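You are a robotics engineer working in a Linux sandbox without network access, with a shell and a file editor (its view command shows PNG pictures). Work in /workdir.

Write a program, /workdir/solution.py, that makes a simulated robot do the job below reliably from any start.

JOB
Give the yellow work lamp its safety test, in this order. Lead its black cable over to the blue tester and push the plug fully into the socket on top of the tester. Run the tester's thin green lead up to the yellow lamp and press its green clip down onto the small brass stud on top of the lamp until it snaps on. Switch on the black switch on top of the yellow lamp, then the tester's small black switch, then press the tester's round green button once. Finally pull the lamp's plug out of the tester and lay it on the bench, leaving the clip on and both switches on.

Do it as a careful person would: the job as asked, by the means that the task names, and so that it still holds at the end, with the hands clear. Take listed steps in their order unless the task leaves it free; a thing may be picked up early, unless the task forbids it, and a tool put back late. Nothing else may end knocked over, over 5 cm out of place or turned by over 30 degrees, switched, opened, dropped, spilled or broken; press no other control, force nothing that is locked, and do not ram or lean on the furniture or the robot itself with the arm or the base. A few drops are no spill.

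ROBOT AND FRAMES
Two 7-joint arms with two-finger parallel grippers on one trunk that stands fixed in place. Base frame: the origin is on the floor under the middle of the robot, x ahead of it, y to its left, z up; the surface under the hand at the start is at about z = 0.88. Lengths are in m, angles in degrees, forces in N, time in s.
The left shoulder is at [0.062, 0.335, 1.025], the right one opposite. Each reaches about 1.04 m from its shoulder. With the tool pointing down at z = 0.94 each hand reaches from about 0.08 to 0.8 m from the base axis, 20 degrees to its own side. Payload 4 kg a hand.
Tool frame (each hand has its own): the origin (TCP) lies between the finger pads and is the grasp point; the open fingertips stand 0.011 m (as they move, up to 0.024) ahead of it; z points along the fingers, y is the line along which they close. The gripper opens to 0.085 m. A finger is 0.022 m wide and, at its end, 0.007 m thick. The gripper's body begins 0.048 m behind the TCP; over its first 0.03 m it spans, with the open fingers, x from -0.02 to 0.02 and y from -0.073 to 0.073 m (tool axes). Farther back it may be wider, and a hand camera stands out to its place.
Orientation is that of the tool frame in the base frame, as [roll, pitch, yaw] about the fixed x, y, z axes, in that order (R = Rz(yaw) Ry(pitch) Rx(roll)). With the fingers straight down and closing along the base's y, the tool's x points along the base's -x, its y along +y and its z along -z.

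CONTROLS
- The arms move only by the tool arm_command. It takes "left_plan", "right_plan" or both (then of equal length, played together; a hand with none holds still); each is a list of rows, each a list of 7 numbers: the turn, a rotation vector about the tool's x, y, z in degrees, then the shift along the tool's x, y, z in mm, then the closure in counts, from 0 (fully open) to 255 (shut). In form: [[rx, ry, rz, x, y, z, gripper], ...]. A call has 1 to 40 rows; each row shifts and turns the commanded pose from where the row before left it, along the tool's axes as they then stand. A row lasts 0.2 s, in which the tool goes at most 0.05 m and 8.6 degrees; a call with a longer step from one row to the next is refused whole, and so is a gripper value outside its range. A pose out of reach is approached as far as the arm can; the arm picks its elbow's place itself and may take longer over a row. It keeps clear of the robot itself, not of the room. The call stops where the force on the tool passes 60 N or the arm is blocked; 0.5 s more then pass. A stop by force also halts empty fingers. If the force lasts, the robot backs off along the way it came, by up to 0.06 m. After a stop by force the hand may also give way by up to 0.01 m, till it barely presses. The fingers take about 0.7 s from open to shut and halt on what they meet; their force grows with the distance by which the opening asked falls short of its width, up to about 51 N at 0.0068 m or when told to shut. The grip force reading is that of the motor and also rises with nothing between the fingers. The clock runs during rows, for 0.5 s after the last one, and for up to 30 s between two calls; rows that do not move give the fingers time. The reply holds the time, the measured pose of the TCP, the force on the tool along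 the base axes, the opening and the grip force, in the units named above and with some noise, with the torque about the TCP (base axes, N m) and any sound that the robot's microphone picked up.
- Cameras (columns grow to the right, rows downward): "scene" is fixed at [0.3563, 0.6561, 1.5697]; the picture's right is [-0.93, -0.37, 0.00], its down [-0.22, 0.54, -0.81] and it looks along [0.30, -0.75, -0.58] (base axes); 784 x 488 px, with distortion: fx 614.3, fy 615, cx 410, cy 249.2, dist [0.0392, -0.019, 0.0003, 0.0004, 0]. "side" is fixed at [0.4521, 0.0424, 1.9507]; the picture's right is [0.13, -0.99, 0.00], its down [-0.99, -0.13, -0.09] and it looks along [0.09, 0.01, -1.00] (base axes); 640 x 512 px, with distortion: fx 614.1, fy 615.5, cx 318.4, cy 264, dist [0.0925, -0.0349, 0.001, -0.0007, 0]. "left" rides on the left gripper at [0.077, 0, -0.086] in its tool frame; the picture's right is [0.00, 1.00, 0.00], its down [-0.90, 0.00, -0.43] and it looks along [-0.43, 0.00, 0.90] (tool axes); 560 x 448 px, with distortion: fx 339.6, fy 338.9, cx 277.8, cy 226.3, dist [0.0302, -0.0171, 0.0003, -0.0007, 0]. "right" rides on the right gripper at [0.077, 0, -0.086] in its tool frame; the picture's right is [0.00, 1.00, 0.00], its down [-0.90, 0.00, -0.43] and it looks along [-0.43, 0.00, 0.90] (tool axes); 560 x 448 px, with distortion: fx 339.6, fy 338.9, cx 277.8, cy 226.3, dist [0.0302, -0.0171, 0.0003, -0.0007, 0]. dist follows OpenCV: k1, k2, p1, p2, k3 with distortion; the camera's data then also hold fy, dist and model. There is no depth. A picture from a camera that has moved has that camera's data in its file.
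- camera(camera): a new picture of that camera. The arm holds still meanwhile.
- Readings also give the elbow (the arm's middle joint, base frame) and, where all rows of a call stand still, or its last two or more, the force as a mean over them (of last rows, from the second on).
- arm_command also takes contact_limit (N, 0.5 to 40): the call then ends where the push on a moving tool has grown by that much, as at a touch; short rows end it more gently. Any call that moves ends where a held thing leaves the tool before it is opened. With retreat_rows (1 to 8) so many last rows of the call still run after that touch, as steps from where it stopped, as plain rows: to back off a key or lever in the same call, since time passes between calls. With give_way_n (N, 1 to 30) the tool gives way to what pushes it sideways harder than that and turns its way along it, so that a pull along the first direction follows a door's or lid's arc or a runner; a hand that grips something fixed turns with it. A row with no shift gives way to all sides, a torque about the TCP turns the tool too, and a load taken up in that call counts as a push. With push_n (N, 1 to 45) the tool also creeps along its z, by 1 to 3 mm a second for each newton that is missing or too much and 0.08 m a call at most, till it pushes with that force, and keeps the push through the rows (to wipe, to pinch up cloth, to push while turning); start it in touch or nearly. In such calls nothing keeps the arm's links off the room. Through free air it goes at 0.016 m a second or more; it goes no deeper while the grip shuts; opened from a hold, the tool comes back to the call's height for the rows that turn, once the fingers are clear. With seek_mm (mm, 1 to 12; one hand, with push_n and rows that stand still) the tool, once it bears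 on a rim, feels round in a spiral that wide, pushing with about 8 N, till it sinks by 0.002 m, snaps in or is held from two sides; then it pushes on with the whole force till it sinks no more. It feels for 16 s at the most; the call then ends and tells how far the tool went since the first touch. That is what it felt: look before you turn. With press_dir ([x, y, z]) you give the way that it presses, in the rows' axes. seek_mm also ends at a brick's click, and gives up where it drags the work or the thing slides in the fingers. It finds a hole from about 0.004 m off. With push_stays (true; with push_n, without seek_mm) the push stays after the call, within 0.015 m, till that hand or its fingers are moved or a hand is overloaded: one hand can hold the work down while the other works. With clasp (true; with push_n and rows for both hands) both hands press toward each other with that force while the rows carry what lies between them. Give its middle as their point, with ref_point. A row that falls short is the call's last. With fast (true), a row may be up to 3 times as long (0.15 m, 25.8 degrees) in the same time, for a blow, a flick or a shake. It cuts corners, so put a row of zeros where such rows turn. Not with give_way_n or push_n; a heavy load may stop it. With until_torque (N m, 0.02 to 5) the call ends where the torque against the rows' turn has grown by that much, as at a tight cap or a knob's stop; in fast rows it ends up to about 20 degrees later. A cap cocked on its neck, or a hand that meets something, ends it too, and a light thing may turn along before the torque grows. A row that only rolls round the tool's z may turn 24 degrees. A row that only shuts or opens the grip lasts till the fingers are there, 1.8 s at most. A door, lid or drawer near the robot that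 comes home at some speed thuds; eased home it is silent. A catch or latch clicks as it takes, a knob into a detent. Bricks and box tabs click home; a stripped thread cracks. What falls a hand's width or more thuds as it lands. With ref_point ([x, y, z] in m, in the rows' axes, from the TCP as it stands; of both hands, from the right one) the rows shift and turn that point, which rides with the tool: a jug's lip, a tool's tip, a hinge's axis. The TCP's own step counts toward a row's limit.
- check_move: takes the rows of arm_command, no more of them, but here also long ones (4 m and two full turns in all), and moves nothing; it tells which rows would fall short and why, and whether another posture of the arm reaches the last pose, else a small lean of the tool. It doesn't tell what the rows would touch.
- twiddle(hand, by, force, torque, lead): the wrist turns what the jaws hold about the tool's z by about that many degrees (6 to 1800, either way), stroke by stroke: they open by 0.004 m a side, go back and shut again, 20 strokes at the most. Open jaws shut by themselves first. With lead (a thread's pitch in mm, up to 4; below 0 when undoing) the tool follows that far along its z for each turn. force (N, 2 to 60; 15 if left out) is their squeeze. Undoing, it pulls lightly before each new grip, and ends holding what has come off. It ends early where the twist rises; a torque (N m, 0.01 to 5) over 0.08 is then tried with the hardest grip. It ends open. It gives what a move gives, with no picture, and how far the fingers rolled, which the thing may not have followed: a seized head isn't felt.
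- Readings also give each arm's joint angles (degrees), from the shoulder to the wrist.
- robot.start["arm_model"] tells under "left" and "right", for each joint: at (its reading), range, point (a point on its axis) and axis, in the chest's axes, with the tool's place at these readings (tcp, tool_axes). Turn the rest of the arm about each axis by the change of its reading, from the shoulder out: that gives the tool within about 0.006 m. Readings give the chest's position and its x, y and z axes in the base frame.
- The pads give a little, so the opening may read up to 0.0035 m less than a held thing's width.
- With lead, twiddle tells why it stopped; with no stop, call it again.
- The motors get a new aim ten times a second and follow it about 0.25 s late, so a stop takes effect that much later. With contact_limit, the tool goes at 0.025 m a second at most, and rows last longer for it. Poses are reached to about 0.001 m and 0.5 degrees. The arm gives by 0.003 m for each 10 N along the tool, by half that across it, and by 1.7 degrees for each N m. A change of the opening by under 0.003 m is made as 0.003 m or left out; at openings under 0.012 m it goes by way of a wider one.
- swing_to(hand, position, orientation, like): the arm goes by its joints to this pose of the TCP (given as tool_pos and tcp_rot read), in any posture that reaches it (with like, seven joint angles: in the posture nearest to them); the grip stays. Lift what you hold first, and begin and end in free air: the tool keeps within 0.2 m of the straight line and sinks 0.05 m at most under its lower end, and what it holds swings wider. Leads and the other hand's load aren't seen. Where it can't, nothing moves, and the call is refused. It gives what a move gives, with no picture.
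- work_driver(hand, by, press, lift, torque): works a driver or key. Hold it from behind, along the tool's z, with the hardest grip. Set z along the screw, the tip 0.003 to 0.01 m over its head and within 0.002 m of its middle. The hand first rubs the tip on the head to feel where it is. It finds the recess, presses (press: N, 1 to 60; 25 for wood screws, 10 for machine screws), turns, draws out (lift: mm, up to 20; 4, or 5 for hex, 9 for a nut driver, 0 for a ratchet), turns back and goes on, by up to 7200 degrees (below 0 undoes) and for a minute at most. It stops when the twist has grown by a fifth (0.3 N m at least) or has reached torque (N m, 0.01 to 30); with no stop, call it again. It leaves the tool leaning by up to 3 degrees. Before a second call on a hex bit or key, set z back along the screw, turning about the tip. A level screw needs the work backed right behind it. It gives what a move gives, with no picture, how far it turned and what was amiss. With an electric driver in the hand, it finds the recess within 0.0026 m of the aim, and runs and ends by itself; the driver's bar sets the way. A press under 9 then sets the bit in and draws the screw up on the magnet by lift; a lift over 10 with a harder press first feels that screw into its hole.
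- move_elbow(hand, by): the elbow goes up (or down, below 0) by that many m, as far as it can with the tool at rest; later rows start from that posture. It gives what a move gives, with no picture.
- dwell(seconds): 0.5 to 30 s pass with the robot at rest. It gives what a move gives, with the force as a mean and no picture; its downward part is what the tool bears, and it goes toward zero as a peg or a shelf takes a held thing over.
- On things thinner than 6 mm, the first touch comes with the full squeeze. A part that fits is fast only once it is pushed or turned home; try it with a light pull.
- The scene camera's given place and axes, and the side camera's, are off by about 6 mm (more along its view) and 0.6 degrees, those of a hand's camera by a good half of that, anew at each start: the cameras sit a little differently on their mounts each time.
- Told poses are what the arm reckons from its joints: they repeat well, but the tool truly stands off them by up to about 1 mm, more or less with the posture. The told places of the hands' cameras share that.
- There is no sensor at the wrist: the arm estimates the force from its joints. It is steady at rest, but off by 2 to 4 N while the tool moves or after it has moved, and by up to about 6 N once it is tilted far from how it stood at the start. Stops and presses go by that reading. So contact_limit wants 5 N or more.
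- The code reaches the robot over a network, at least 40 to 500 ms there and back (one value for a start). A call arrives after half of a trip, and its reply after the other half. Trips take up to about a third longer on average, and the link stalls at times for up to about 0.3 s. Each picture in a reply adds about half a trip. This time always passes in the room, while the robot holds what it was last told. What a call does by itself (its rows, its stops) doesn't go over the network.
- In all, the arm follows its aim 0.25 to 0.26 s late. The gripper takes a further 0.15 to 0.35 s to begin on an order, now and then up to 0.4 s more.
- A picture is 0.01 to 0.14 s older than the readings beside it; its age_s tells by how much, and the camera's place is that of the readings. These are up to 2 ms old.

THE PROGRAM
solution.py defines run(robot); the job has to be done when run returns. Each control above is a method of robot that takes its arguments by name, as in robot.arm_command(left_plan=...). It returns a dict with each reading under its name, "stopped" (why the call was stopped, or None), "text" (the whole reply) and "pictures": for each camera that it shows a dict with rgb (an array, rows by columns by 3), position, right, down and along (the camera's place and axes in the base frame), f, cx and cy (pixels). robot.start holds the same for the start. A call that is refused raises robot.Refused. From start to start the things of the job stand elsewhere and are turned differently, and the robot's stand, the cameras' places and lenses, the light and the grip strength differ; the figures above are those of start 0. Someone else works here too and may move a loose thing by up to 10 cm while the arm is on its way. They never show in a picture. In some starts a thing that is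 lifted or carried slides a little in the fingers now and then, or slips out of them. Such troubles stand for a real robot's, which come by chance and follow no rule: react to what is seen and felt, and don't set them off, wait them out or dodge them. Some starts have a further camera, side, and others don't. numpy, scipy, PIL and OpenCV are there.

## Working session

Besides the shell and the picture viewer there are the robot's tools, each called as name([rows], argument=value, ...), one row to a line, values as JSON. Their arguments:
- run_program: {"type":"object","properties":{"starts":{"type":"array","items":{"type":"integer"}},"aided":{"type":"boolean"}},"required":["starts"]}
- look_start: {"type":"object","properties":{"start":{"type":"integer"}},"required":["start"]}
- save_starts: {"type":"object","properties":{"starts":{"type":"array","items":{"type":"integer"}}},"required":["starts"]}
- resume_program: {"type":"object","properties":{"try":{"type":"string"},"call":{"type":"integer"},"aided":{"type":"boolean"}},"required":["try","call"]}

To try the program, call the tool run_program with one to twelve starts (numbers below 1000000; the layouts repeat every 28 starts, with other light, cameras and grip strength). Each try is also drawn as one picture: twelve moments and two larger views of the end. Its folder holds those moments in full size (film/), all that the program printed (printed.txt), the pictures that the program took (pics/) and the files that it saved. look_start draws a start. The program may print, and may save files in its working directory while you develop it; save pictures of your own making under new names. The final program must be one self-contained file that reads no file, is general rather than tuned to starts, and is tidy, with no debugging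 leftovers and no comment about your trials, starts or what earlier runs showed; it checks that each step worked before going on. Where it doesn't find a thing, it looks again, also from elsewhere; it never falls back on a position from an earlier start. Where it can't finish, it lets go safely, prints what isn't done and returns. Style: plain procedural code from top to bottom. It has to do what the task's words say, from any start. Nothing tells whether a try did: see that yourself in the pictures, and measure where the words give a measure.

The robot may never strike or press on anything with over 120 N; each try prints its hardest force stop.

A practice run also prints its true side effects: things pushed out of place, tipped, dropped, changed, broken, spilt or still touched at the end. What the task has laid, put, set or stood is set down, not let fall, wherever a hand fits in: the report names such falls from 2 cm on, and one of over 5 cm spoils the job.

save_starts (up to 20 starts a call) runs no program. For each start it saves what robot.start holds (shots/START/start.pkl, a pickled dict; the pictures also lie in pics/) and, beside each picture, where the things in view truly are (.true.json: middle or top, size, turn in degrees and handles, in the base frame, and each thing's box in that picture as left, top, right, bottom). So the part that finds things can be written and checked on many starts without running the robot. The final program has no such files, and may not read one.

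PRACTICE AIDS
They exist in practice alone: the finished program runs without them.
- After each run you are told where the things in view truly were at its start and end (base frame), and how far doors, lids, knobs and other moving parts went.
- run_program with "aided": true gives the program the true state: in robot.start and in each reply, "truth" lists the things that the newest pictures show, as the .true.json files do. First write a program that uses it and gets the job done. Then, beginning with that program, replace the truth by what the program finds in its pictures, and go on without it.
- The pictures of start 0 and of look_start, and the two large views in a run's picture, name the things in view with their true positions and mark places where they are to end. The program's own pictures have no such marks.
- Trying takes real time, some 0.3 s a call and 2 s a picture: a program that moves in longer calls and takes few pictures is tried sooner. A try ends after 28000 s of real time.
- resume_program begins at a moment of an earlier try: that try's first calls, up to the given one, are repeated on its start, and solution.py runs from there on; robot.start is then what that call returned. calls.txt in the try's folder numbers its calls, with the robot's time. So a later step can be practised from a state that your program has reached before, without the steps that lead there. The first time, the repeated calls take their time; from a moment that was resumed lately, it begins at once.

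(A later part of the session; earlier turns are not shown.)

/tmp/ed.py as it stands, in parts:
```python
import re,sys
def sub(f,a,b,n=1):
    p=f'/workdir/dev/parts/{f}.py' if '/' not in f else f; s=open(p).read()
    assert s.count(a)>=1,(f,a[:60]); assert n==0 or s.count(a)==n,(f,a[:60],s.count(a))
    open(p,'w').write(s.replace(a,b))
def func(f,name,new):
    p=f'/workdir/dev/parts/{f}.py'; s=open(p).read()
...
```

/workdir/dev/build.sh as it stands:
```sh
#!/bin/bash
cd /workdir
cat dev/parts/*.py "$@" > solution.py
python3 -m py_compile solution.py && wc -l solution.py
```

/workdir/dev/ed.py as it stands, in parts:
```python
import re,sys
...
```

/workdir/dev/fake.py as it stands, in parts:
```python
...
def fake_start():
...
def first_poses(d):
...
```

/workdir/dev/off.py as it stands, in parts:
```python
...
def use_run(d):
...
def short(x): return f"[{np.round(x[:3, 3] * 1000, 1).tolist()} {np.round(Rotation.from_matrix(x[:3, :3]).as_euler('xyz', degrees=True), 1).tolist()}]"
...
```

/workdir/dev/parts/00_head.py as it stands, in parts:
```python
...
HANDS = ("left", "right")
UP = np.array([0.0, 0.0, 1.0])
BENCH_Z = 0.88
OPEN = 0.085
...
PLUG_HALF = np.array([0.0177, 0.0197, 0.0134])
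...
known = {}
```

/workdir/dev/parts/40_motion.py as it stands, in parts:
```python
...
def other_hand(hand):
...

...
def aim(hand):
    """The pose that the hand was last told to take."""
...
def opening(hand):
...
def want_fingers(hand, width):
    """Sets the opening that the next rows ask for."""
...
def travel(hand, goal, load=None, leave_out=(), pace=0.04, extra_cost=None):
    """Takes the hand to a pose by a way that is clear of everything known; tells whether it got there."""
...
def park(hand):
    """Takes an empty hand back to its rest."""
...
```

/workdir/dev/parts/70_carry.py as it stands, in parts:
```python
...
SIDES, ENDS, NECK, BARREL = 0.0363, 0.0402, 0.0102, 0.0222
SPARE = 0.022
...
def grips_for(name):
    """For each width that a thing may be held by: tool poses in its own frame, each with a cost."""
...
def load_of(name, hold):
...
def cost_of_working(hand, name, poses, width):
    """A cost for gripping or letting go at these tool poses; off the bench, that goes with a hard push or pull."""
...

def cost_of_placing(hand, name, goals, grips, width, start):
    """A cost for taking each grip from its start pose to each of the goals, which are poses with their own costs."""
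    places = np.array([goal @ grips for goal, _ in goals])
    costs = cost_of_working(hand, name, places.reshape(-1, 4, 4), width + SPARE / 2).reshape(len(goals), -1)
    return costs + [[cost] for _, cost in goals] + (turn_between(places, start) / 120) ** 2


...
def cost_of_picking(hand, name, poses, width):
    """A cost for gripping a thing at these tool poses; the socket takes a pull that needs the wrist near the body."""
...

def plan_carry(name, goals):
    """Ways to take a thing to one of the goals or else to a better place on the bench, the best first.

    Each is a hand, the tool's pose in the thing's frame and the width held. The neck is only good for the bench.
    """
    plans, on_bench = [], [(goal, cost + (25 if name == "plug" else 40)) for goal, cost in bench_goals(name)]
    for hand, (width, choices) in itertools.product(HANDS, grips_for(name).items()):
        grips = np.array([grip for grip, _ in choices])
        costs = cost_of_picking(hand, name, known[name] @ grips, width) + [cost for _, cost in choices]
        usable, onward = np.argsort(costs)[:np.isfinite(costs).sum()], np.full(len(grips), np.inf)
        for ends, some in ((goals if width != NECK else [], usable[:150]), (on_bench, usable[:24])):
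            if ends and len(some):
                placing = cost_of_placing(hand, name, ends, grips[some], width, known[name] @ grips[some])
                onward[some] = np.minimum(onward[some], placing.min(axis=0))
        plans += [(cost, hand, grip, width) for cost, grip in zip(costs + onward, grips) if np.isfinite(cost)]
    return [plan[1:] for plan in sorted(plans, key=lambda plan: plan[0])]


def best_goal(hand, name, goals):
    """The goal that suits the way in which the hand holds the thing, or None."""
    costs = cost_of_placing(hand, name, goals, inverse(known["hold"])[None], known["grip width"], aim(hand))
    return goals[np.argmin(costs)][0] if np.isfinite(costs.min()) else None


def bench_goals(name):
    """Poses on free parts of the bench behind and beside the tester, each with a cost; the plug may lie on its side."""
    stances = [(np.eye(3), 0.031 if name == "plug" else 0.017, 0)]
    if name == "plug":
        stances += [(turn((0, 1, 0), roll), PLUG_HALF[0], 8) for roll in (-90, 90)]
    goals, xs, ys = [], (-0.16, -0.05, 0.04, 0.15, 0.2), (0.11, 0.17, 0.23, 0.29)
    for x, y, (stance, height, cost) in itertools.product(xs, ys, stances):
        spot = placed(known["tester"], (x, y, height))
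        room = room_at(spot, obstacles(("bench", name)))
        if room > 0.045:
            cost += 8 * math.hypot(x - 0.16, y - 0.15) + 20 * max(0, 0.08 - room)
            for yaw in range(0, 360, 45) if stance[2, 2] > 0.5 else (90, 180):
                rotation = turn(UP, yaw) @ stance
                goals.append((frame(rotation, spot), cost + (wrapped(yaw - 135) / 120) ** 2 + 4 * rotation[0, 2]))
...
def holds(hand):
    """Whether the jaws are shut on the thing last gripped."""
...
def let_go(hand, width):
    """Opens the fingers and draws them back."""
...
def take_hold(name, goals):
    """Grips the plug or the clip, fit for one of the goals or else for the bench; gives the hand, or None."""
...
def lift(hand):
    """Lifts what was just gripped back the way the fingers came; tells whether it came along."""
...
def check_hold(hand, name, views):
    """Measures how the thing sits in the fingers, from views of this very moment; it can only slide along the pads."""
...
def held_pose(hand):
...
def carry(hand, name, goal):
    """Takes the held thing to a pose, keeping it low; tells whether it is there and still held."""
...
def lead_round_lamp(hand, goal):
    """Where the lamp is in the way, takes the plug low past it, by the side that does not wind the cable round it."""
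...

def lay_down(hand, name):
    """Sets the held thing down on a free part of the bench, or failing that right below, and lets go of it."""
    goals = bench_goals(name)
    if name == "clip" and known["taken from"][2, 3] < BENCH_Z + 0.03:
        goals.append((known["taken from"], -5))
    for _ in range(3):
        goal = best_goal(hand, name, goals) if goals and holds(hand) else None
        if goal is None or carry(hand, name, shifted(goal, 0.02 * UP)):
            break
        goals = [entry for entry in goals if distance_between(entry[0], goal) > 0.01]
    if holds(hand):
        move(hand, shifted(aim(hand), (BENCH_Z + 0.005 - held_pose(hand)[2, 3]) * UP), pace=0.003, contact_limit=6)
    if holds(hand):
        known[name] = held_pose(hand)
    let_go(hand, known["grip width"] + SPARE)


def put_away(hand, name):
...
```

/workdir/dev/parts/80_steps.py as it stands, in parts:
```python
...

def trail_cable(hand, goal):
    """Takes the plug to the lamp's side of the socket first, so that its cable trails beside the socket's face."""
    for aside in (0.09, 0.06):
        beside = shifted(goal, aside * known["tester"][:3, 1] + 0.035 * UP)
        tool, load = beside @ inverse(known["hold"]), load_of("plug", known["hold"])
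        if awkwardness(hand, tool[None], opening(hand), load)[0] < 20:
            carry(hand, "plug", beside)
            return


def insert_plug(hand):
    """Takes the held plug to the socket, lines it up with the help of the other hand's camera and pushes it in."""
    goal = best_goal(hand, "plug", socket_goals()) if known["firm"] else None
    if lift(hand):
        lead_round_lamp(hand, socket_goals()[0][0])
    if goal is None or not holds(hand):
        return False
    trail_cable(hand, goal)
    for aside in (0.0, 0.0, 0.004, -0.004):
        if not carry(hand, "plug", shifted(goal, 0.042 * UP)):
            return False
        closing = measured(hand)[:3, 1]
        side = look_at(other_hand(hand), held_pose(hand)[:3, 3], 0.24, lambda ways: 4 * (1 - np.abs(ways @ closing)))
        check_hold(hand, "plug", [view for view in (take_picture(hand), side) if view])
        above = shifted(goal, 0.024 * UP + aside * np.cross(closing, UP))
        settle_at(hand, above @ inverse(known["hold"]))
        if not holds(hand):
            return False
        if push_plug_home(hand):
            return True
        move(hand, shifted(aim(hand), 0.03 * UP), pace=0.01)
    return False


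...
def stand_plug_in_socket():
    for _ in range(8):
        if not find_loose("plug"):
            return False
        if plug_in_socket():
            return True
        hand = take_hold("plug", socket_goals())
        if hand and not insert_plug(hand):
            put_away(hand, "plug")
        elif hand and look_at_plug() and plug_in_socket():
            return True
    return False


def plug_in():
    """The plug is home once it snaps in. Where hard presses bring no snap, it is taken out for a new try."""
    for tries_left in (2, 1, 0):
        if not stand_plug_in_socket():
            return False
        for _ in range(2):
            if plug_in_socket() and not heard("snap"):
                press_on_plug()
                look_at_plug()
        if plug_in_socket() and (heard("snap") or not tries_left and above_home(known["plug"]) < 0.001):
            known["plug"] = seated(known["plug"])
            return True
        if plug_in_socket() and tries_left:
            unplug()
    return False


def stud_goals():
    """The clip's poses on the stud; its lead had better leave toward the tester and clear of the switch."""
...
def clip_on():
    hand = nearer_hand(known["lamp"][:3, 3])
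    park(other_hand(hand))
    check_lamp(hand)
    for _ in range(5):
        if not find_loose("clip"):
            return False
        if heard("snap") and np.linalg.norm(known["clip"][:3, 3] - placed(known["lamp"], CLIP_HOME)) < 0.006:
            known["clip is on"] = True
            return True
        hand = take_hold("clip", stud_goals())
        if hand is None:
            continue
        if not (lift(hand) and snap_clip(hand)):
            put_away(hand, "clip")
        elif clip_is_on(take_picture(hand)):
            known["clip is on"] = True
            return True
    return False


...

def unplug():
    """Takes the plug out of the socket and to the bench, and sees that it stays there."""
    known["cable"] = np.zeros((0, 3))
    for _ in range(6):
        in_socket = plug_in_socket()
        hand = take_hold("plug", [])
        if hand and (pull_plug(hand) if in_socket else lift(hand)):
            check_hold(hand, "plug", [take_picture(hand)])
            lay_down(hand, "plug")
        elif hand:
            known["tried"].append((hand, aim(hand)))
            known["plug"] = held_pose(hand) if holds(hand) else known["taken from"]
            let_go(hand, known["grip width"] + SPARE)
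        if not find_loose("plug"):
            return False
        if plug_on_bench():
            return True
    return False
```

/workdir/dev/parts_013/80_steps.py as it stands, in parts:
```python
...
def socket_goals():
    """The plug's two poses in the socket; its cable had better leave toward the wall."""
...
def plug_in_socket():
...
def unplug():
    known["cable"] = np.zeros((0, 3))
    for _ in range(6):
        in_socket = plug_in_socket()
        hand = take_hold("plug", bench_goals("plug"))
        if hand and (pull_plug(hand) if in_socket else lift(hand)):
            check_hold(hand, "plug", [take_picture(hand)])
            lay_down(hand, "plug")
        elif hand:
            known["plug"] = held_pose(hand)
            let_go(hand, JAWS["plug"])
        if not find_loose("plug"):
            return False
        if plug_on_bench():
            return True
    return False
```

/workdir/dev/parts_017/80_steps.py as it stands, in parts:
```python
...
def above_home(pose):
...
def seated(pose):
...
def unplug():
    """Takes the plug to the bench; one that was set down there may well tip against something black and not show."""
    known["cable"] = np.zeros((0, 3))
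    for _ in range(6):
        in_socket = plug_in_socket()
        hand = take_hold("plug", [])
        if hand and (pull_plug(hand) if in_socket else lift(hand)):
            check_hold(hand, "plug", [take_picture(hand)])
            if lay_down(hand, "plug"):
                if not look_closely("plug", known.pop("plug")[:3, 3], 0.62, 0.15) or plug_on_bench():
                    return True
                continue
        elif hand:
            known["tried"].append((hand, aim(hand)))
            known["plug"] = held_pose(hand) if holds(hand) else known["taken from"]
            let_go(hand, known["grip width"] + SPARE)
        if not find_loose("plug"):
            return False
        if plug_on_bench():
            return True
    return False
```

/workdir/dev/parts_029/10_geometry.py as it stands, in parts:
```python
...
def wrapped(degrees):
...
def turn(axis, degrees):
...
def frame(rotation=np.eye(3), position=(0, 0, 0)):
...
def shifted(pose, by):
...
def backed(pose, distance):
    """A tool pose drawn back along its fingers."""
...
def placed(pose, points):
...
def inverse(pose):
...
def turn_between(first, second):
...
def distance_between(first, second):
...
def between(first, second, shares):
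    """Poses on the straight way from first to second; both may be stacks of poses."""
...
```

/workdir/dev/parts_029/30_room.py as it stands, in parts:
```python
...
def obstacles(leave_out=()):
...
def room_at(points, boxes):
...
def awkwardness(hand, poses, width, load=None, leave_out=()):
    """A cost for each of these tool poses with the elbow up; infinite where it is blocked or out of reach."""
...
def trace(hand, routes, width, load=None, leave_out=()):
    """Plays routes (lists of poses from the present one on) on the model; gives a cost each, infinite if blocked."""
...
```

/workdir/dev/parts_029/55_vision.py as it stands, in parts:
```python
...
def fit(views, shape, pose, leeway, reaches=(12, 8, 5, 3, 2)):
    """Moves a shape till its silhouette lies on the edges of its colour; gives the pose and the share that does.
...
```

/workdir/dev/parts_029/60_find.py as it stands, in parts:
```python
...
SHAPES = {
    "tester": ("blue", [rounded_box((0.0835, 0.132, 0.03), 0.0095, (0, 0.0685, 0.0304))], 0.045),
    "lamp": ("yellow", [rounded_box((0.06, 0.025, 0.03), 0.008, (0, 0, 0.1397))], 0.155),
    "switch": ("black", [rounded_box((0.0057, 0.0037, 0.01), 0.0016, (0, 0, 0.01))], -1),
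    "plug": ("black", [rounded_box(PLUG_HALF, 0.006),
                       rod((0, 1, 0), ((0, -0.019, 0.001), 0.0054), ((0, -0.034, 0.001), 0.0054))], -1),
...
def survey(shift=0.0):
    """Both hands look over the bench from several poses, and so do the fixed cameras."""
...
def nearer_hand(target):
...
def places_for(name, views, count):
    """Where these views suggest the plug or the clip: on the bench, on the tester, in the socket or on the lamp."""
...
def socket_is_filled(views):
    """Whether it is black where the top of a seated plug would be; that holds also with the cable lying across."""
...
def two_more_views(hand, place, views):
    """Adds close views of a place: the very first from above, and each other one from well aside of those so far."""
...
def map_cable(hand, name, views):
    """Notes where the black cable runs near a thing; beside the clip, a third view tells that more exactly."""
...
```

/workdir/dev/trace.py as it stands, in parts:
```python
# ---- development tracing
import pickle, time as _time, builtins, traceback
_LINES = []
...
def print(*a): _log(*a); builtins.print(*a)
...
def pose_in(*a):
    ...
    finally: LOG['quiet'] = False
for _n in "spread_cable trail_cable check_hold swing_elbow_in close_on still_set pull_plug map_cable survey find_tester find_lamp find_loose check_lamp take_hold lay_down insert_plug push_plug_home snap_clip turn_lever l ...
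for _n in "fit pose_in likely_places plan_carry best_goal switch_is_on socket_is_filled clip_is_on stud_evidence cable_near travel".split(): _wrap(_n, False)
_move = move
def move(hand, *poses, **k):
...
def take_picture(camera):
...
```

```bash
cd /workdir; cat > /tmp/e.py <<'E'
import sys; sys.path.insert(0,'dev')
from ed import *
func('60_find','look_closely','''
def best_find(name, views, place, radius):
    """The best pose of the plug or the clip that these views show near a place, clear of other things, and its score."""
    best, best_score = frame(position=place), 0.0
    for near in places_for(name, views, 3) if views else []:
        if math.dist(near[:2], place[:2]) < radius and best_score < 0.68:
            pose, score = pose_in(views, name, near)
            if score > best_score and room_at(pose[:3, 3], obstacles()) > 0.005:
                best, best_score = pose, score
    return best, best_score


def look_closely(name, place, least_score, allowance=0.0, follow=True):
    """Places the plug or the clip from close views of a place; tells whether it is there.

    Its fit needs that score, less the allowance if it lies right at the place. What shows only near the rim of the
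    pictures is followed up with new ones, and so is a doubtful fit.
    """
    hand = nearer_hand(place)
    want_fingers(hand, OPEN)
    if distance_between(aim(other_hand(hand)), frame(position=place)) < 0.35:
        park(other_hand(hand))
    views = two_more_views(hand, place, [])
    in_socket = name == "plug" and socket_is_filled(views)
    pose, score = best_find(name, views, place, 0.16 if follow else 0.06)
    away = math.dist(pose[:3, 3], place)
    needed = 0.62 if in_socket else least_score - allowance * np.clip((0.1 - away) / 0.06, 0, 1)
    promising = score > (needed if in_socket else needed - 0.12)
    if promising and away > 0.06 and follow:
        return look_closely(name, pose[:3, 3], least_score, 0.05, False)
    if promising and score < 0.6:
        views = two_more_views(hand, pose[:3, 3], views)
        pose, score = best_find(name, views, pose[:3, 3], 0.06)
        needed = min(needed, least_score - 0.045 * (len(views) - 2))
    if score > needed:
        known[name] = pose
    elif in_socket:
        fits = [fit(views, SHAPES[name], goal, (0.001, 0.001, 0.005, 2, 2, 2)) for goal, _ in socket_goals()]
        known[name] = max(fits, key=lambda entry: entry[1])[0]
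    if name == "plug" and plug_in_socket():
        known[name] = shifted(seated(known[name]), above_home(known[name]) * UP)
    if name in known:
        map_cable(hand, name, views)
    return name in known
''')
sub('60_find','''"""The best pose of the plug or the clip that these views show near a place, clear of other things, and its score."""''','''"""The best pose that these views give the plug or the clip near a place, clear of other things, and its score."""''')

func('70_carry','cost_of_placing','''
def cost_of_placing(hand, name, goals, grips, width):
    """A cost for each of the goals, which are poses of the thing with their own costs, and each of the grips."""
    places = np.array([goal @ grips for goal, _ in goals])
    costs = cost_of_working(hand, name, places.reshape(-1, 4, 4), width + SPARE / 2).reshape(len(goals), -1)
    return costs + [[cost] for _, cost in goals]


def turned_from(start, goals):
    """The goals, dearer by the turn from start, which twists the thing's cable."""
    return [(goal, cost + (turn_between(goal, start) / 120) ** 2) for goal, cost in goals]
''')
func('70_carry','plan_carry','''
def plan_carry(name, goals):
    """Ways to take a thing to one of the goals or else to a better place on the bench, the best first.

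    Each is a hand, the tool's pose in the thing's frame and the width held. The neck is only good for the bench.
    """
    plans, on_bench = [], [(goal, cost + (15 if name == "plug" else 30)) for goal, cost in bench_goals(name, goals)]
    for hand, (width, choices) in itertools.product(HANDS, grips_for(name).items()):
        grips = np.array([grip for grip, _ in choices])
        costs = cost_of_picking(hand, name, known[name] @ grips, width) + [cost for _, cost in choices]
        usable, onward = np.argsort(costs)[:np.isfinite(costs).sum()], np.full(len(grips), np.inf)
        for ends, some in ((goals if width != NECK else [], usable[:150]), (on_bench, usable[:16])):
            if ends and len(some):
                placing = cost_of_placing(hand, name, turned_from(known[name], ends), grips[some], width)
                onward[some] = np.minimum(onward[some], placing.min(axis=0))
        plans += [(cost, hand, grip, width) for cost, grip in zip(costs + onward, grips) if np.isfinite(cost)]
    return [plan[1:] for plan in sorted(plans, key=lambda plan: plan[0])]
''')
func('70_carry','best_goal','''
def best_goal(hand, name, goals):
    """The goal that suits the way in which the hand holds the thing, or None."""
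    grip = inverse(known["hold"])
    costs = cost_of_placing(hand, name, turned_from(held_pose(hand), goals), grip[None], known["grip width"])
    return goals[np.argmin(costs)][0] if np.isfinite(costs.min()) else None


def cost_of_going_on(name, poses, goals):
    """For each of these poses on the bench, a cost for the best way to take the thing from there to a goal."""
    best = np.full(len(poses), 50.0)
    for hand, (width, choices) in itertools.product(HANDS, grips_for(name).items()):
        if width != NECK:
            grips = np.array([grip for grip, _ in choices])
            costs = cost_of_placing(hand, name, goals, grips, width).min(axis=0) + [cost for _, cost in choices]
            for index in np.argsort(costs)[:min(14, np.isfinite(costs).sum())]:
                best = np.minimum(best, costs[index] + cost_of_working(hand, name, poses @ grips[index], width + SPARE))
    return best
''')
func('70_carry','bench_goals','''
def bench_goals(name, onward):
    """Poses on free parts of the bench round the tester, each with a cost that includes the way to any onward goals.

    The plug may lie on its side.
    """
    stances = [(np.eye(3), 0.031 if name == "plug" else 0.017, 0)]
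    if name == "plug":
        stances += [(turn((0, 1, 0), roll), PLUG_HALF[0], 0 if onward else 8) for roll in (-90, 90)]
    poses, costs, xs, ys = [], [], (-0.16, -0.05, 0.04, 0.15, 0.2), (0.11, 0.17, 0.23, 0.29)
    for x, y, (stance, height, cost) in itertools.product(xs, ys, stances):
        spot = placed(known["tester"], (x, y, height))
        room = room_at(spot, obstacles(("bench", name)))
        cost += 8 * math.hypot(x - 0.16, y - 0.15) + 20 * max(0, 0.08 - room)
        for yaw in range(0, 360, 45) if room > 0.045 else ():
            poses.append(frame(turn(UP, yaw) @ stance, spot))
            costs.append(cost + (wrapped(yaw - 135) / 120) ** 2)
    if onward and poses:
        costs = costs + cost_of_going_on(name, np.array(poses), onward)
    return list(zip(poses, costs))
''')
sub('70_carry','''def lay_down(hand, name):
    """Sets the held thing down on a free part of the bench, or failing that right below, and lets go of it."""
    goals = bench_goals(name)
''','''def lay_down(hand, name, onward=()):
    """Sets the held thing down on the bench, handy for any onward goals, or failing that right below, and lets go."""
    goals = bench_goals(name, onward)
''')
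func('70_carry','put_away','''
def put_away(hand, name, goals):
    """After a try that failed: lays down what is still held, handy for the next try, and looks over the bench anew."""
    lay_down(hand, name, goals)
    survey()
''')
sub('80_steps','put_away(hand, "plug")','put_away(hand, "plug", socket_goals())')
sub('80_steps','put_away(hand, "clip")','put_away(hand, "clip", stud_goals())')
sub('80_steps','''def unplug():
    """Takes the plug out of the socket and to the bench, and sees that it stays there."""''','''def unplug(onward=()):
    """Takes the plug out of the socket and to the bench, handy for any onward goals, and sees that it stays there."""''')
sub('80_steps','''            lay_down(hand, "plug")
''','''            lay_down(hand, "plug", onward)
''')
sub('80_steps','''            unplug()
''','''            unplug(socket_goals())
''')
func('80_steps','trail_cable','''
def bring_in_low(hand, goal):
    """Brings the plug low over the socket from the lamp's side, so that the socket wipes the cable from under it."""
    side, load = known["tester"][:3, 1], load_of("plug", known["hold"])
    for aside, above in ((0.11, 0.012), (0.09, 0.025), (0.06, 0.035)):
        beside = shifted(goal, aside * side + above * UP)
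        if awkwardness(hand, (beside @ inverse(known["hold"]))[None], opening(hand), load)[0] < 20:
            break
    if carry(hand, "plug", beside):
        check_hold(hand, "plug", [take_picture(hand)])
        way = [shifted(goal, away * side + 0.026 * UP) @ inverse(known["hold"]) for away in (0.7 * aside, 0)]
        if np.isfinite(trace(hand, [way], opening(hand), load_of("plug", known["hold"]))[0]):
            return move(hand, *way, pace=0.01, contact_limit=15) and holds(hand)
    return False
''')
sub('80_steps','''    trail_cable(hand, goal)
    for aside in (0.0, 0.0, 0.004, -0.004):
        if not carry(hand, "plug", shifted(goal, 0.042 * UP)):
            return False
''','''    arrived = bring_in_low(hand, goal)
    for aside in (0.0, 0.0, 0.004, -0.004):
        if not (arrived or holds(hand) and carry(hand, "plug", shifted(goal, 0.042 * UP))):
            return False
        arrived = False
''')
E
python3 /tmp/e.py; sed -i 's/spread_cable trail_cable/spread_cable bring_in_low/; s/for _n in "fit pose_in/for _n in "best_find fit pose_in/' dev/trace.py; awk 'length>120 {print FILENAME": "FNR": "length}' dev/parts/*.py; sed -n '/^def insert_plug/,/^def look_at_plug/p' dev/parts/80_steps.py; cat /tmp/k1.py
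```

```text
def insert_plug(hand):
    """Takes the held plug to the socket, lines it up with the help of the other hand's camera and pushes it in."""
    goal = best_goal(hand, "plug", socket_goals()) if known["firm"] else None
    if lift(hand):
        lead_round_lamp(hand, socket_goals()[0][0])
    if goal is None or not holds(hand):
        return False
    arrived = bring_in_low(hand, goal)
    for aside in (0.0, 0.0, 0.004, -0.004):
        if not (arrived or holds(hand) and carry(hand, "plug", shifted(goal, 0.042 * UP))):
            return False
        arrived = False
        closing = measured(hand)[:3, 1]
        side = look_at(other_hand(hand), held_pose(hand)[:3, 3], 0.24, lambda ways: 4 * (1 - np.abs(ways @ closing)))
        check_hold(hand, "plug", [view for view in (take_picture(hand), side) if view])
        above = shifted(goal, 0.024 * UP + aside * np.cross(closing, UP))
        settle_at(hand, above @ inverse(known["hold"]))
        if not holds(hand):
            return False
        if push_plug_home(hand):
            return True
        move(hand, shifted(aim(hand), 0.03 * UP), pace=0.01)
    return False


def look_at_plug():
import warnings; warnings.simplefilter('ignore')
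exec(open('/workdir/dev/off.py').read()); exec(open('/workdir/dev/fake.py').read())
import time
for d in sys.argv[1:]:
    d='/workdir/runs/'+d; use_run(d); f=fake_start(); first_poses(d); print(d,short(known['plug']),short(known['lamp']))
    for it in range(3):
        t=time.time(); hand=take_hold('plug',socket_goals())
        if not hand: print('no hold'); continue
        print(' hold',hand,known['grip width'],short(aim(hand)),'%.1f'%(time.time()-t))
        goal=best_goal(hand,'plug',socket_goals()) if known['firm'] else None
        lift(hand); n=len(f.path); t=time.time(); lead_round_lamp(hand,socket_goals()[0][0]); print(' halfway',short(held_pose(hand)),short(aim(hand)),'%.1f'%(time.time()-t))
        if goal is not None:
            trail_cable(hand,goal); print(' socket',carry(hand,'plug',shifted(goal,0.042*UP)),short(aim(hand)))
        else: lay_down(hand,'plug'); print(' laid',short(known['plug']))
        print('  path',[np.round(g[:3,3]*100).astype(int).tolist() for h,g in f.path[n::4]])
        if goal is not None: break
        park(hand)
```

```bash
cd /workdir; cat > /tmp/e.py <<'E'
import sys; sys.path.insert(0,'dev')
from ed import *
sub('80_steps','''        if np.isfinite(trace(hand, [way], opening(hand), load_of("plug", known["hold"]))[0]):
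            return move(hand, *way, pace=0.01, contact_limit=15) and holds(hand)
    return False
''','''        clear = np.isfinite(trace(hand, [way], opening(hand), load_of("plug", known["hold"]))[0])
        if clear and move(hand, *way, pace=0.01, contact_limit=15):
            return holds(hand)
    return holds(hand) and carry(hand, "plug", shifted(goal, 0.042 * UP))
''')
sub('80_steps','''    if goal is None or not holds(hand):
        return False
    arrived = bring_in_low(hand, goal)
    for aside in (0.0, 0.0, 0.004, -0.004):
        if not (arrived or holds(hand) and carry(hand, "plug", shifted(goal, 0.042 * UP))):
            return False
        arrived = False
''','''    if goal is None or not holds(hand) or not bring_in_low(hand, goal):
        return False
    for aside in (0.0, 0.0, 0.004, -0.004):
''')
E
python3 /tmp/e.py
cat > dev/k1.py <<'E'
"""planning on the kinematic stand-in: python3 dev/k1.py RUN[:x,y,yaw,roll] ..."""
import warnings; warnings.simplefilter('ignore')
exec(open('/workdir/dev/off.py').read()); exec(open('/workdir/dev/fake.py').read())
import time
def take_picture(h): return None
def check_hold(*a): pass
def solve(show=True):
    say=print if show else lambda *a: None
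    for it in range(4):
        t=time.time(); hand=take_hold('plug',socket_goals())
        if not hand: say(' no hold'); continue
        say(' hold',hand,known['grip width'],short(inverse(known['hold'])),'tool',short(aim(hand)),'%.1f s'%(time.time()-t))
        goal=best_goal(hand,'plug',socket_goals()) if known['firm'] else None
        lift(hand); lead_round_lamp(hand,socket_goals()[0][0])
        if goal is not None:
            n=len(f.path); ok=bring_in_low(hand,goal); say(' socket',ok,short(held_pose(hand)),short(aim(hand)))
            if ok: return it+1
        t=time.time(); lay_down(hand,'plug',socket_goals()); say(' laid',short(known['plug']),'%.1f s'%(time.time()-t))
        f.block=0; park(hand)
    return 0
if __name__=='__main__':
  for a in sys.argv[1:]:
    d='/workdir/runs/'+a.split(':')[0]; use_run(d); f=fake_start(); first_poses(d)
    if ':' in a:
        x,y,yaw,roll=eval(a.split(':')[1]); known['plug']=frame(turn(UP,yaw)@turn((0,1,0),roll),(x,y,BENCH_Z+(0.0177 if roll else 0.031)))
    print(a,short(known['plug']),short(known['lamp'])); solve()
E
python3 dev/k1.py 029_start63 029_start63:0.704,0.062,80,-90 029_start63:0.704,0.062,80,90 029_start76 029_start71 029_start75
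```

```text
029_start63 [[822.5, 160.5, 910.9] [-0.8, 1.0, -116.2]] [[550.0, 272.0, 880.0] [0.0, 0.0, 169.0]]
 hold left 0.0363 [[-0.0, -10.8, 12.8] [180.0, -40.0, 90.0]] tool [[812.9, 165.0, 923.9] [-178.7, -39.2, -27.0]] 6.0 s
 socket True [[548.9, -194.8, 1014.9] [0.0, -0.1, -90.1]] [[538.1, -194.8, 1027.8] [179.9, -40.0, -0.0]]
029_start63:0.704,0.062,80,-90 [[704.0, 62.0, 897.7] [80.0, -90.0, 0.0]] [[550.0, 272.0, 880.0] [0.0, 0.0, 169.0]]
 hold right 0.0402 [[18.8, 0.0, 22.4] [180.0, 40.0, 0.0]] tool [[700.1, 40.0, 916.5] [180.0, -50.0, 80.0]] 4.9 s
 socket True [[548.9, -194.8, 1014.9] [-0.0, 0.1, 89.9]] [[548.9, -176.0, 1037.2] [180.0, 40.1, 89.9]]
029_start63:0.704,0.062,80,90 [[704.0, 62.0, 897.7] [-80.0, 90.0, 0.0]] [[550.0, 272.0, 880.0] [0.0, 0.0, 169.0]]
 hold left 0.0402 [[-18.8, 0.0, 22.4] [180.0, 40.0, 180.0]] tool [[707.9, 84.0, 916.5] [-180.0, -50.0, -100.0]] 4.8 s
 socket True [[548.9, -194.8, 1014.9] [0.0, -0.1, -90.1]] [[548.9, -176.0, 1037.2] [180.0, 40.1, 89.9]]
029_start76 [[734.5, 133.9, 900.9] [1.8, 74.1, -143.1]] [[765.0, 7.0, 880.0] [0.0, 0.0, -55.0]]
 hold right 0.0102 [[-12.7, -35.0, 13.7] [-135.0, 0.0, -90.0]] tool [[706.4, 157.1, 916.5] [150.9, 0.5, 125.2]] 4.3 s
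 laid [[501.0, 46.3, 902.3] [-0.0, -0.0, 135.0]] 3.3 s
 hold right 0.0363 [[0.0, 2.2, 12.5] [180.0, -10.0, -90.0]] tool [[499.4, 44.7, 914.8] [-180.0, -10.0, 45.0]] 6.5 s
 socket True [[551.1, -243.7, 1015.1] [-0.0, -0.0, 90.0]] [[548.9, -243.7, 1027.6] [-180.0, -10.0, 0.0]]
029_start71 [[793.5, 185.9, 911.7] [3.2, 3.5, -39.2]] [[718.0, 75.0, 880.0] [0.0, 0.0, 167.0]]
 hold left 0.0102 [[-9.0, -35.0, 16.5] [150.0, 0.0, 90.0]] tool [[764.6, 163.2, 926.7] [153.5, -3.2, 50.6]] 3.0 s
 laid [[440.4, 45.7, 902.1] [-0.0, 0.0, -135.0]] 2.8 s
 hold right 0.0363 [[0.0, 2.2, 12.5] [180.0, -10.0, -90.0]] tool [[441.9, 44.1, 914.6] [180.0, -10.0, 135.0]] 5.7 s
 socket True [[600.0, -244.4, 1014.9] [0.0, 0.1, 89.9]] [[597.8, -244.4, 1027.4] [179.9, -10.0, -0.1]]
029_start75 [[793.0, 241.2, 910.7] [8.1, -1.9, 73.3]] [[746.0, 103.0, 880.0] [0.0, 0.0, -162.0]]
 hold left 0.0363 [[0.0, 7.8, 13.5] [-180.0, -30.0, -90.0]] tool [[787.3, 242.4, 925.1] [-178.0, -21.9, -17.5]] 3.8 s
 socket True [[549.0, -194.6, 1015.0] [-0.0, 0.1, 90.0]] [[541.2, -194.5, 1028.5] [179.9, -30.0, 0.1]]
```

```bash
cd /workdir; cat > /tmp/e.py <<'E'
import sys; sys.path.insert(0,'dev')
from ed import *
sub('70_carry','''        costs = costs + cost_of_going_on(name, np.array(poses), onward)
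''','''        costs = costs + 0.4 * cost_of_going_on(name, np.array(poses), onward)
''')
sub('70_carry','''np.full(len(poses), 50.0)''','''np.full(len(poses), 80.0)''')
sub('70_carry','''(15 if name == "plug" else 30)''','''(20 if name == "plug" else 35)''')
sub('70_carry','''        cost += 8 * math.hypot(x - 0.16, y - 0.15) + 20 * max(0, 0.08 - room)
''','''        cost += 8 * math.hypot(x - 0.16, y - 0.15) + 20 * max(0, 0.08 - room) + 25 * max(0, -x)
''')
E
python3 /tmp/e.py
cat > /tmp/k2.py <<'E'
__name__='x'
exec(open('/workdir/dev/k1.py').read())
import glob,io,contextlib
rng=np.random.default_rng(int(sys.argv[1])); runs=sorted(glob.glob('/workdir/runs/029_start*'))
for k in range(int(sys.argv[2])):
    d=runs[rng.integers(len(runs))]; use_run(d); f=fake_start(); first_poses(d); p0=known.pop('plug')
    while True:
        p=between(p0,known['tester'],[rng.uniform(0,0.9)])[0][:3,3]+rng.normal(0,0.03,3); roll=rng.choice([-90,90,-90,90,0]); tilt=0 if roll else rng.choice([-70,70,40])
        p[2]=BENCH_Z+0.019
        if room_at(p,obstacles(('bench',)))>0.035: break
    known['plug']=frame(turn(UP,rng.uniform(-180,180))@turn((0,1,0),roll)@turn((1,0,0),tilt),p); s=short(known['plug'])
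    b=io.StringIO()
    with contextlib.redirect_stdout(b): r=solve()
    laid=[l.split(']]')[0][6:] for l in b.getvalue().split('\n') if 'laid' in l]
    print(d[-2:],s,roll,tilt,'->',r,[l.split()[1][0]+l.split()[2] for l in b.getvalue().split('\n') if l.startswith(' hold')],laid[:1],flush=True)
E
(timeout 560 python3 /tmp/k2.py 1 20 > /tmp/k2a.txt 2>&1 &) ; timeout 560 python3 /tmp/k2.py 2 20 > /tmp/k2b.txt 2>&1; sleep 5; cat /tmp/k2a.txt /tmp/k2b.txt | sed 's/, /,/g; s/\.[0-9]\([],]\)/\1/g'
```

```text
63 [[702,42,899] [91,-90,0]] -90 0 -> 1 ['r0.0402'] []
56 [[829,16,899] [90,-90,0]] -90 0 -> 0 [] []
56 [[782,-125,899] [-14,90,0]] 90 0 -> 2 ['r0.0402','r0.0402'] ['[[550,95,902] [-135,90,0.0']
76 [[714,142,899] [-99,90,0]] 90 0 -> 1 ['l0.0402'] []
60 [[744,-1,899] [-70,-0,122]] 0 -70 -> 1 ['r0.0363'] []
67 [[787,87,899] [-10,-90,0]] -90 0 -> 1 ['r0.0402'] []
71 [[800,153,899] [78,90,0]] 90 0 -> 2 ['l0.0102','r0.0402'] ['[[550,45,902] [135,90,0.0']
63 [[687,-93,899] [6,90,0]] 90 0 -> 2 ['l0.0402','r0.0402'] ['[[699,94,902] [90,90,0.0']
60 [[697,-19,899] [70,-0,117]] 0 70 -> 0 [] []
76 [[725,163,899] [43,90,0]] 90 0 -> 2 ['l0.0102','r0.0402'] ['[[591,46,902] [-180,90,0.0']
71 [[747,199,899] [70,0,102]] 0 70 -> 0 [] []
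76 [[689,-99,899] [-99,-90,0]] -90 0 -> 2 ['r0.0402','l0.0402'] ['[[591,46,902] [-90,-90,0.0']
57 [[845,-75,899] [83,-90,0]] -90 0 -> 0 [] []
56 [[780,2,899] [-166,90,0]] 90 0 -> 1 ['r0.0402'] []
60 [[714,-21,899] [-124,-90,0]] -90 0 -> 2 ['l0.0102','l0.0402'] ['[[749,-35,902] [-90,-90,0.0']
76 [[638,90,899] [-38,90,0]] 90 0 -> 2 ['l0.0402','r0.0402'] ['[[591,46,902] [-135,90,0.0']
63 [[726,12,899] [-172,-90,0]] -90 0 -> 2 ['l0.0402','r0.0402'] ['[[699,94,902] [90,-90,0.0']
60 [[699,-17,899] [-66,-90,0]] -90 0 -> 2 ['l0.0402','l0.0402'] ['[[749,24,902] [-0,-90,0.0']
75 [[724,224,899] [-64,90,0]] 90 0 -> 2 ['l0.0402','r0.0402'] ['[[589,95,902] [-135,90,0.0']
63 [[721,74,899] [70,0,69]] 0 70 -> 0 [] []
63 [[732,91,899] [72,-90,0]] -90 0 -> 1 ['r0.0402'] []
56 [[764,-1,899] [-33,90,0]] 90 0 -> 2 ['r0.0402','r0.0402'] ['[[550,95,902] [-135,90,0.0']
76 [[696,166,899] [43,-90,0]] -90 0 -> 1 ['r0.0402'] []
58 [[756,43,899] [61,-90,0]] -90 0 -> 1 ['r0.0402'] []
63 [[747,88,899] [-168,90,0]] 90 0 -> 1 ['r0.0402'] []
57 [[856,19,899] [70,0,-10]] 0 70 -> 0 [] []
56 [[830,-5,899] [-75,90,0]] 90 0 -> 0 [] []
57 [[859,-54,899] [63,-90,0]] -90 0 -> 1 ['r0.0402'] []
67 [[835,-44,899] [114,90,0]] 90 0 -> 1 ['r0.0402'] []
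63 [[696,-50,899] [-141,90,0]] 90 0 -> 1 ['l0.0402'] []
58 [[723,49,899] [40,0,166]] 0 40 -> 1 ['r0.0363'] []
76 [[695,168,899] [9,-90,0]] -90 0 -> 1 ['r0.0402'] []
58 [[742,57,899] [80,90,0]] 90 0 -> 2 ['l0.0102','r0.0402'] ['[[699,95,902] [180,90,0.0']
63 [[714,45,899] [-70,0,-63]] 0 -70 -> 2 ['l0.0102','r0.0363'] ['[[699,-85,902] [0,0,-135.0']
60 [[704,29,899] [-140,-90,0]] -90 0 -> 2 ['r0.0402','l0.0402'] ['[[390,146,902] [-135,-90,0.0']
57 [[838,-30,899] [-154,-90,0]] -90 0 -> 2 ['l0.0102','l0.0402'] ['[[689,95,902] [-90,-90,0.0']
76 [[730,137,899] [70,0,-128]] 0 70 -> 2 ['l0.0363','r0.0363'] ['[[591,46,902] [0,-0,90.0']
57 [[869,-40,899] [-101,90,0]] 90 0 -> 0 [] []
```

```bash
cd /workdir; cat > /tmp/e.py <<'E'
import sys; sys.path.insert(0,'dev')
from ed import *
sub('70_carry','''        known[name] = held_pose(hand)
    let_go(hand, known["grip width"] + SPARE)
''','''        known[name] = held_pose(hand)
    let_go(hand, known["grip width"] + SPARE)
    travel(hand, shifted(backed(aim(hand), 0.03), 0.03 * UP), pace=0.02)
''')
sub('/workdir/dev/trace.py','import pickle, time as _time','import warnings; warnings.simplefilter("ignore")\nimport pickle, time as _time')
E
python3 /tmp/e.py; dev/build.sh dev/trace.py
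```

```text
1989 solution.py
```

run_program(starts=[91,59,61,62,64,65,66,68,69,70,73,74], aided=true)

```text
start 91: the program ran to its end; ended at 331 s after 139 calls; force stops 0; side effects: none; picture: runs/031_start91/film.png
truly, at the start (base frame, m): yellow task lamp plug middle [0.822, 0.161, 0.902], turned -116.0 degrees; test outlet on top of the appliance tester middle [0.55, -0.195, 0.958], turned 90.0 degrees; yellow task lamp middle [0.55, 0.272, 0.967], turned 169.0 degrees; yellow task lamp switch middle [0.551, 0.277, 1.06], turned to -0.0 degrees (shut 0.0, open 60.0); appliance tester power switch middle [0.515, -0.035, 0.95], turned to -0.0 degrees (shut 0.0, open 60.0); appliance tester test button middle [0.52, -0.09, 0.944], slid to -0.0 (shut 0.0, open 0.004); voltage pen switch middle [0.367, -0.333, 0.908], turned to -0.0 degrees (shut 0.0, open 60.0); voltage pen middle [0.357, -0.385, 0.891], turned 170.0 degrees; heat gun dial middle [0.455, -0.6, 1.095], turned to 0.0 degrees (shut 0.0, open 120.0); electrician bench second drawer middle [0.476, -0.312, 0.762], slid to 0.0 (shut 0.0, open 0.34); earth test lead middle [0.409, -0.034, 0.883]; heat gun lead middle [0.712, -0.528, 1.041]; green earth clip middle [0.47, 0.12, 0.897], turned -90.0 degrees; red task lamp switch middle [0.595, 0.43, 1.06], turned to -0.0 degrees (shut 0.0, open 60.0); ceiling rose middle [0.71, 0.21, 1.467], turned -88.0 degrees; white flex offcut middle [0.332, 0.025, 0.883]
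truly, at the end (base frame, m): yellow task lamp plug middle [0.719, 0.036, 0.898], turned 57.0 degrees; test outlet on top of the appliance tester middle [0.55, -0.195, 0.958], turned 90.0 degrees; yellow task lamp middle [0.55, 0.271, 0.967], turned 169.0 degrees; yellow task lamp switch middle [0.549, 0.266, 1.06], turned to 60.0 degrees (shut 0.0, open 60.0); appliance tester power switch middle [0.525, -0.035, 0.95], turned to 60.0 degrees (shut 0.0, open 60.0); appliance tester test button middle [0.52, -0.09, 0.944], slid to -0.0 (shut 0.0, open 0.004); green earth clip middle [0.511, 0.279, 1.071], turned -26.0 degrees; red task lamp switch middle [0.595, 0.43, 1.06], turned to -0.0 degrees (shut 0.0, open 60.0); heat gun dial middle [0.455, -0.6, 1.095], turned to 0.0 degrees (shut 0.0, open 120.0); ceiling rose middle [0.71, 0.41, 1.467], turned -89.0 degrees; ceiling rose middle [0.71, 0.31, 1.467], turned -89.0 degrees; red task lamp middle [0.6, 0.43, 0.967], turned -90.0 degrees; cross screwdriver middle [0.703, -0.25, 1.465], turned -92.0 degrees; voltage pen switch middle [0.367, -0.333, 0.908], turned to -0.0 degrees (shut 0.0, open 60.0); ceiling rose middle [0.71, 0.21, 1.467], turned -88.0 degrees; voltage pen middle [0.357, -0.385, 0.891], turned 170.0 degrees
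truly, parts that move: yellow task lamp switch turns from 0 (shut) to 60 (open) degrees: -0 at the start, -0 to 60 on the way, 60 at the end; appliance tester power switch turns from 0 (shut) to 60 (open) degrees: -0 at the start, -0 to 60 on the way, 60 at the end; appliance tester test button slides from 0 (shut) to 4 (open) mm: -0 at the start, -0 to 3.6 on the way, -0 at the end; voltage pen switch turns from 0 (shut) to 60 (open) degrees: -0 at the start, -0 to -0 on the way, -0 at the end; heat gun dial turns from 0 (shut) to 120 (open) degrees: 0 at the start, 0 to 0 on the way, 0 at the end; electrician bench second drawer slides from 0 (shut) to 340 (open) mm: 0 at the start, 0 to 0 on the way, 0 at the end; red task lamp switch turns from 0 (shut) to 60 (open) degrees: -0 at the start, -0 to -0 on the way, -0 at the end; electrician bench first drawer slides from 0 (shut) to 340 (open) mm: 0 at the start, 0 to 0 on the way, 0 at the end
Done: find the tester and the lamp
Done: plug the lamp into the tester
Done: snap the clip onto the stud
Done: switch the lamp on
Done: switch the tester on
Done: press the test button
Done: unplug the lamp and lay the plug on the bench
Done: see that the clip and both switches are still on

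start 59: the program ran to its end; ended at 279 s after 135 calls; force stops 0; side effects: none; picture: runs/031_start59/film.png
truly, at the start (base frame, m): yellow task lamp plug middle [0.685, 0.065, 0.902], turned -36.0 degrees; test outlet on top of the appliance tester middle [0.55, -0.195, 0.958], turned 90.0 degrees; yellow task lamp middle [0.598, 0.276, 0.967], turned 106.0 degrees; yellow task lamp switch middle [0.603, 0.277, 1.06], turned to -0.0 degrees (shut 0.0, open 60.0); appliance tester power switch middle [0.515, -0.035, 0.95], turned to -0.0 degrees (shut 0.0, open 60.0); appliance tester test button middle [0.52, -0.09, 0.944], slid to -0.0 (shut 0.0, open 0.004); voltage pen switch middle [0.367, -0.333, 0.908], turned to -0.0 degrees (shut 0.0, open 60.0); voltage pen middle [0.357, -0.385, 0.891], turned 170.0 degrees; electrician bench second drawer middle [0.476, -0.312, 0.762], slid to 0.0 (shut 0.0, open 0.34); earth test lead middle [0.407, -0.034, 0.883]; heat gun lead middle [0.712, -0.528, 1.041]; green earth clip middle [0.459, 0.117, 0.897], turned -94.0 degrees; ceiling rose middle [0.71, 0.21, 1.467], turned -88.0 degrees; red task lamp switch middle [0.595, 0.43, 1.06], turned to -0.0 degrees (shut 0.0, open 60.0); white flex offcut middle [0.332, 0.025, 0.883]; yellow task lamp lead middle [0.543, 0.048, 0.926]
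truly, at the end (base frame, m): yellow task lamp plug middle [0.718, -0.06, 0.901], turned -55.0 degrees; test outlet on top of the appliance tester middle [0.55, -0.195, 0.958], turned 90.0 degrees; yellow task lamp middle [0.599, 0.276, 0.967], turned 108.0 degrees; yellow task lamp switch middle [0.594, 0.274, 1.06], turned to 60.0 degrees (shut 0.0, open 60.0); appliance tester power switch middle [0.525, -0.035, 0.95], turned to 60.0 degrees (shut 0.0, open 60.0); appliance tester test button middle [0.52, -0.09, 0.944], slid to -0.0 (shut 0.0, open 0.004); green earth clip middle [0.586, 0.314, 1.071], turned -51.0 degrees; red task lamp switch middle [0.595, 0.43, 1.06], turned to -0.0 degrees (shut 0.0, open 60.0); heat gun dial middle [0.455, -0.6, 1.095], turned to 0.0 degrees (shut 0.0, open 120.0); ceiling rose middle [0.71, 0.31, 1.467], turned -89.0 degrees; box of cable clips middle [0.697, -0.442, 1.472], turned -92.0 degrees; red task lamp middle [0.6, 0.43, 0.967], turned -90.0 degrees; cross screwdriver middle [0.703, -0.25, 1.465], turned -92.0 degrees; voltage pen switch middle [0.367, -0.333, 0.908], turned to -0.0 degrees (shut 0.0, open 60.0); ceiling rose middle [0.71, 0.21, 1.467], turned -88.0 degrees; voltage pen middle [0.357, -0.385, 0.891], turned 170.0 degrees
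truly, parts that move: yellow task lamp switch turns from 0 (shut) to 60 (open) degrees: -0 at the start, -0 to 60 on the way, 60 at the end; appliance tester power switch turns from 0 (shut) to 60 (open) degrees: -0 at the start, -0 to 60 on the way, 60 at the end; appliance tester test button slides from 0 (shut) to 4 (open) mm: -0 at the start, -0 to 3 on the way, -0 at the end; voltage pen switch turns from 0 (shut) to 60 (open) degrees: -0 at the start, -0 to -0 on the way, -0 at the end; electrician bench second drawer slides from 0 (shut) to 340 (open) mm: 0 at the start, 0 to 0 on the way, 0 at the end; red task lamp switch turns from 0 (shut) to 60 (open) degrees: -0 at the start, -0 to -0 on the way, -0 at the end; electrician bench first drawer slides from 0 (shut) to 340 (open) mm: 0 at the start, 0 to 0 on the way, 0 at the end; heat gun dial turns from 0 (shut) to 120 (open) degrees: 0 at the start, 0 to 0 on the way, 0 at the end
Done: find the tester and the lamp
Done: plug the lamp into the tester
Done: snap the clip onto the stud
Done: switch the lamp on
Done: switch the tester on
Done: press the test button
Done: unplug the lamp and lay the plug on the bench
Done: see that the clip and both switches are still on

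start 61: the program ran to its end; ended at 270 s after 137 calls; force stops 0; side effects: none; picture: runs/031_start61/film.png
truly, at the start (base frame, m): yellow task lamp plug middle [0.786, -0.051, 0.902], turned -103.0 degrees; test outlet on top of the appliance tester middle [0.55, -0.245, 0.958], turned 90.0 degrees; yellow task lamp middle [0.434, 0.33, 0.967], turned -139.0 degrees; yellow task lamp switch middle [0.431, 0.334, 1.06], turned to -0.0 degrees (shut 0.0, open 60.0); appliance tester power switch middle [0.515, -0.085, 0.95], turned to -0.0 degrees (shut 0.0, open 60.0); appliance tester test button middle [0.52, -0.14, 0.944], slid to -0.0 (shut 0.0, open 0.004); voltage pen switch middle [0.367, -0.383, 0.908], turned to -0.0 degrees (shut 0.0, open 60.0); voltage pen middle [0.357, -0.435, 0.891], turned 170.0 degrees; heat gun dial middle [0.455, -0.65, 1.095], turned to 0.0 degrees (shut 0.0, open 120.0); earth test lead middle [0.409, -0.084, 0.883]; electrician bench second drawer middle [0.476, -0.362, 0.762], slid to 0.0 (shut 0.0, open 0.34); red task lamp switch middle [0.595, 0.38, 1.06], turned to -0.0 degrees (shut 0.0, open 60.0); white flex offcut middle [0.332, -0.025, 0.883]; heat gun lead middle [0.712, -0.578, 1.041]; green earth clip middle [0.47, 0.07, 0.897], turned -90.0 degrees; ceiling rose middle [0.71, 0.26, 1.467], turned -89.0 degrees
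truly, at the end (base frame, m): yellow task lamp plug middle [0.71, -0.125, 0.9], turned -103.0 degrees; test outlet on top of the appliance tester middle [0.55, -0.245, 0.958], turned 90.0 degrees; yellow task lamp middle [0.434, 0.33, 0.967], turned -138.0 degrees; yellow task lamp switch middle [0.437, 0.327, 1.06], turned to 60.0 degrees (shut 0.0, open 60.0); appliance tester power switch middle [0.525, -0.085, 0.95], turned to 60.0 degrees (shut 0.0, open 60.0); appliance tester test button middle [0.52, -0.14, 0.944], slid to -0.0 (shut 0.0, open 0.004); green earth clip middle [0.404, 0.304, 1.071], turned -29.0 degrees; red task lamp switch middle [0.595, 0.38, 1.06], turned to -0.0 degrees (shut 0.0, open 60.0); heat gun dial middle [0.455, -0.65, 1.095], turned to 0.0 degrees (shut 0.0, open 120.0); ceiling rose middle [0.71, 0.36, 1.467], turned -89.0 degrees; red task lamp middle [0.6, 0.38, 0.967], turned -90.0 degrees; ceiling rose middle [0.71, 0.26, 1.467], turned -89.0 degrees; voltage pen switch middle [0.367, -0.383, 0.908], turned to -0.0 degrees (shut 0.0, open 60.0); voltage pen middle [0.357, -0.435, 0.891], turned 170.0 degrees; ceiling rose middle [0.71, 0.16, 1.467], turned -88.0 degrees; heat gun lead middle [0.712, -0.578, 1.041]
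truly, parts that move: yellow task lamp switch turns from 0 (shut) to 60 (open) degrees: -0 at the start, -0 to 60 on the way, 60 at the end; appliance tester power switch turns from 0 (shut) to 60 (open) degrees: -0 at the start, -0 to 60 on the way, 60 at the end; appliance tester test button slides from 0 (shut) to 4 (open) mm: -0 at the start, -0 to 3.6 on the way, -0 at the end; voltage pen switch turns from 0 (shut) to 60 (open) degrees: -0 at the start, -0 to -0 on the way, -0 at the end; heat gun dial turns from 0 (shut) to 120 (open) degrees: 0 at the start, 0 to 0 on the way, 0 at the end; electrician bench second drawer slides from 0 (shut) to 340 (open) mm: 0 at the start, 0 to 0 on the way, 0 at the end; red task lamp switch turns from 0 (shut) to 60 (open) degrees: -0 at the start, -0 to -0 on the way, -0 at the end; electrician bench first drawer slides from 0 (shut) to 340 (open) mm: 0 at the start, 0 to 0 on the way, 0 at the end
Done: find the tester and the lamp
Done: plug the lamp into the tester
Done: snap the clip onto the stud
Done: switch the lamp on
Done: switch the tester on
Done: press the test button
Done: unplug the lamp and lay the plug on the bench
Done: see that the clip and both switches are still on

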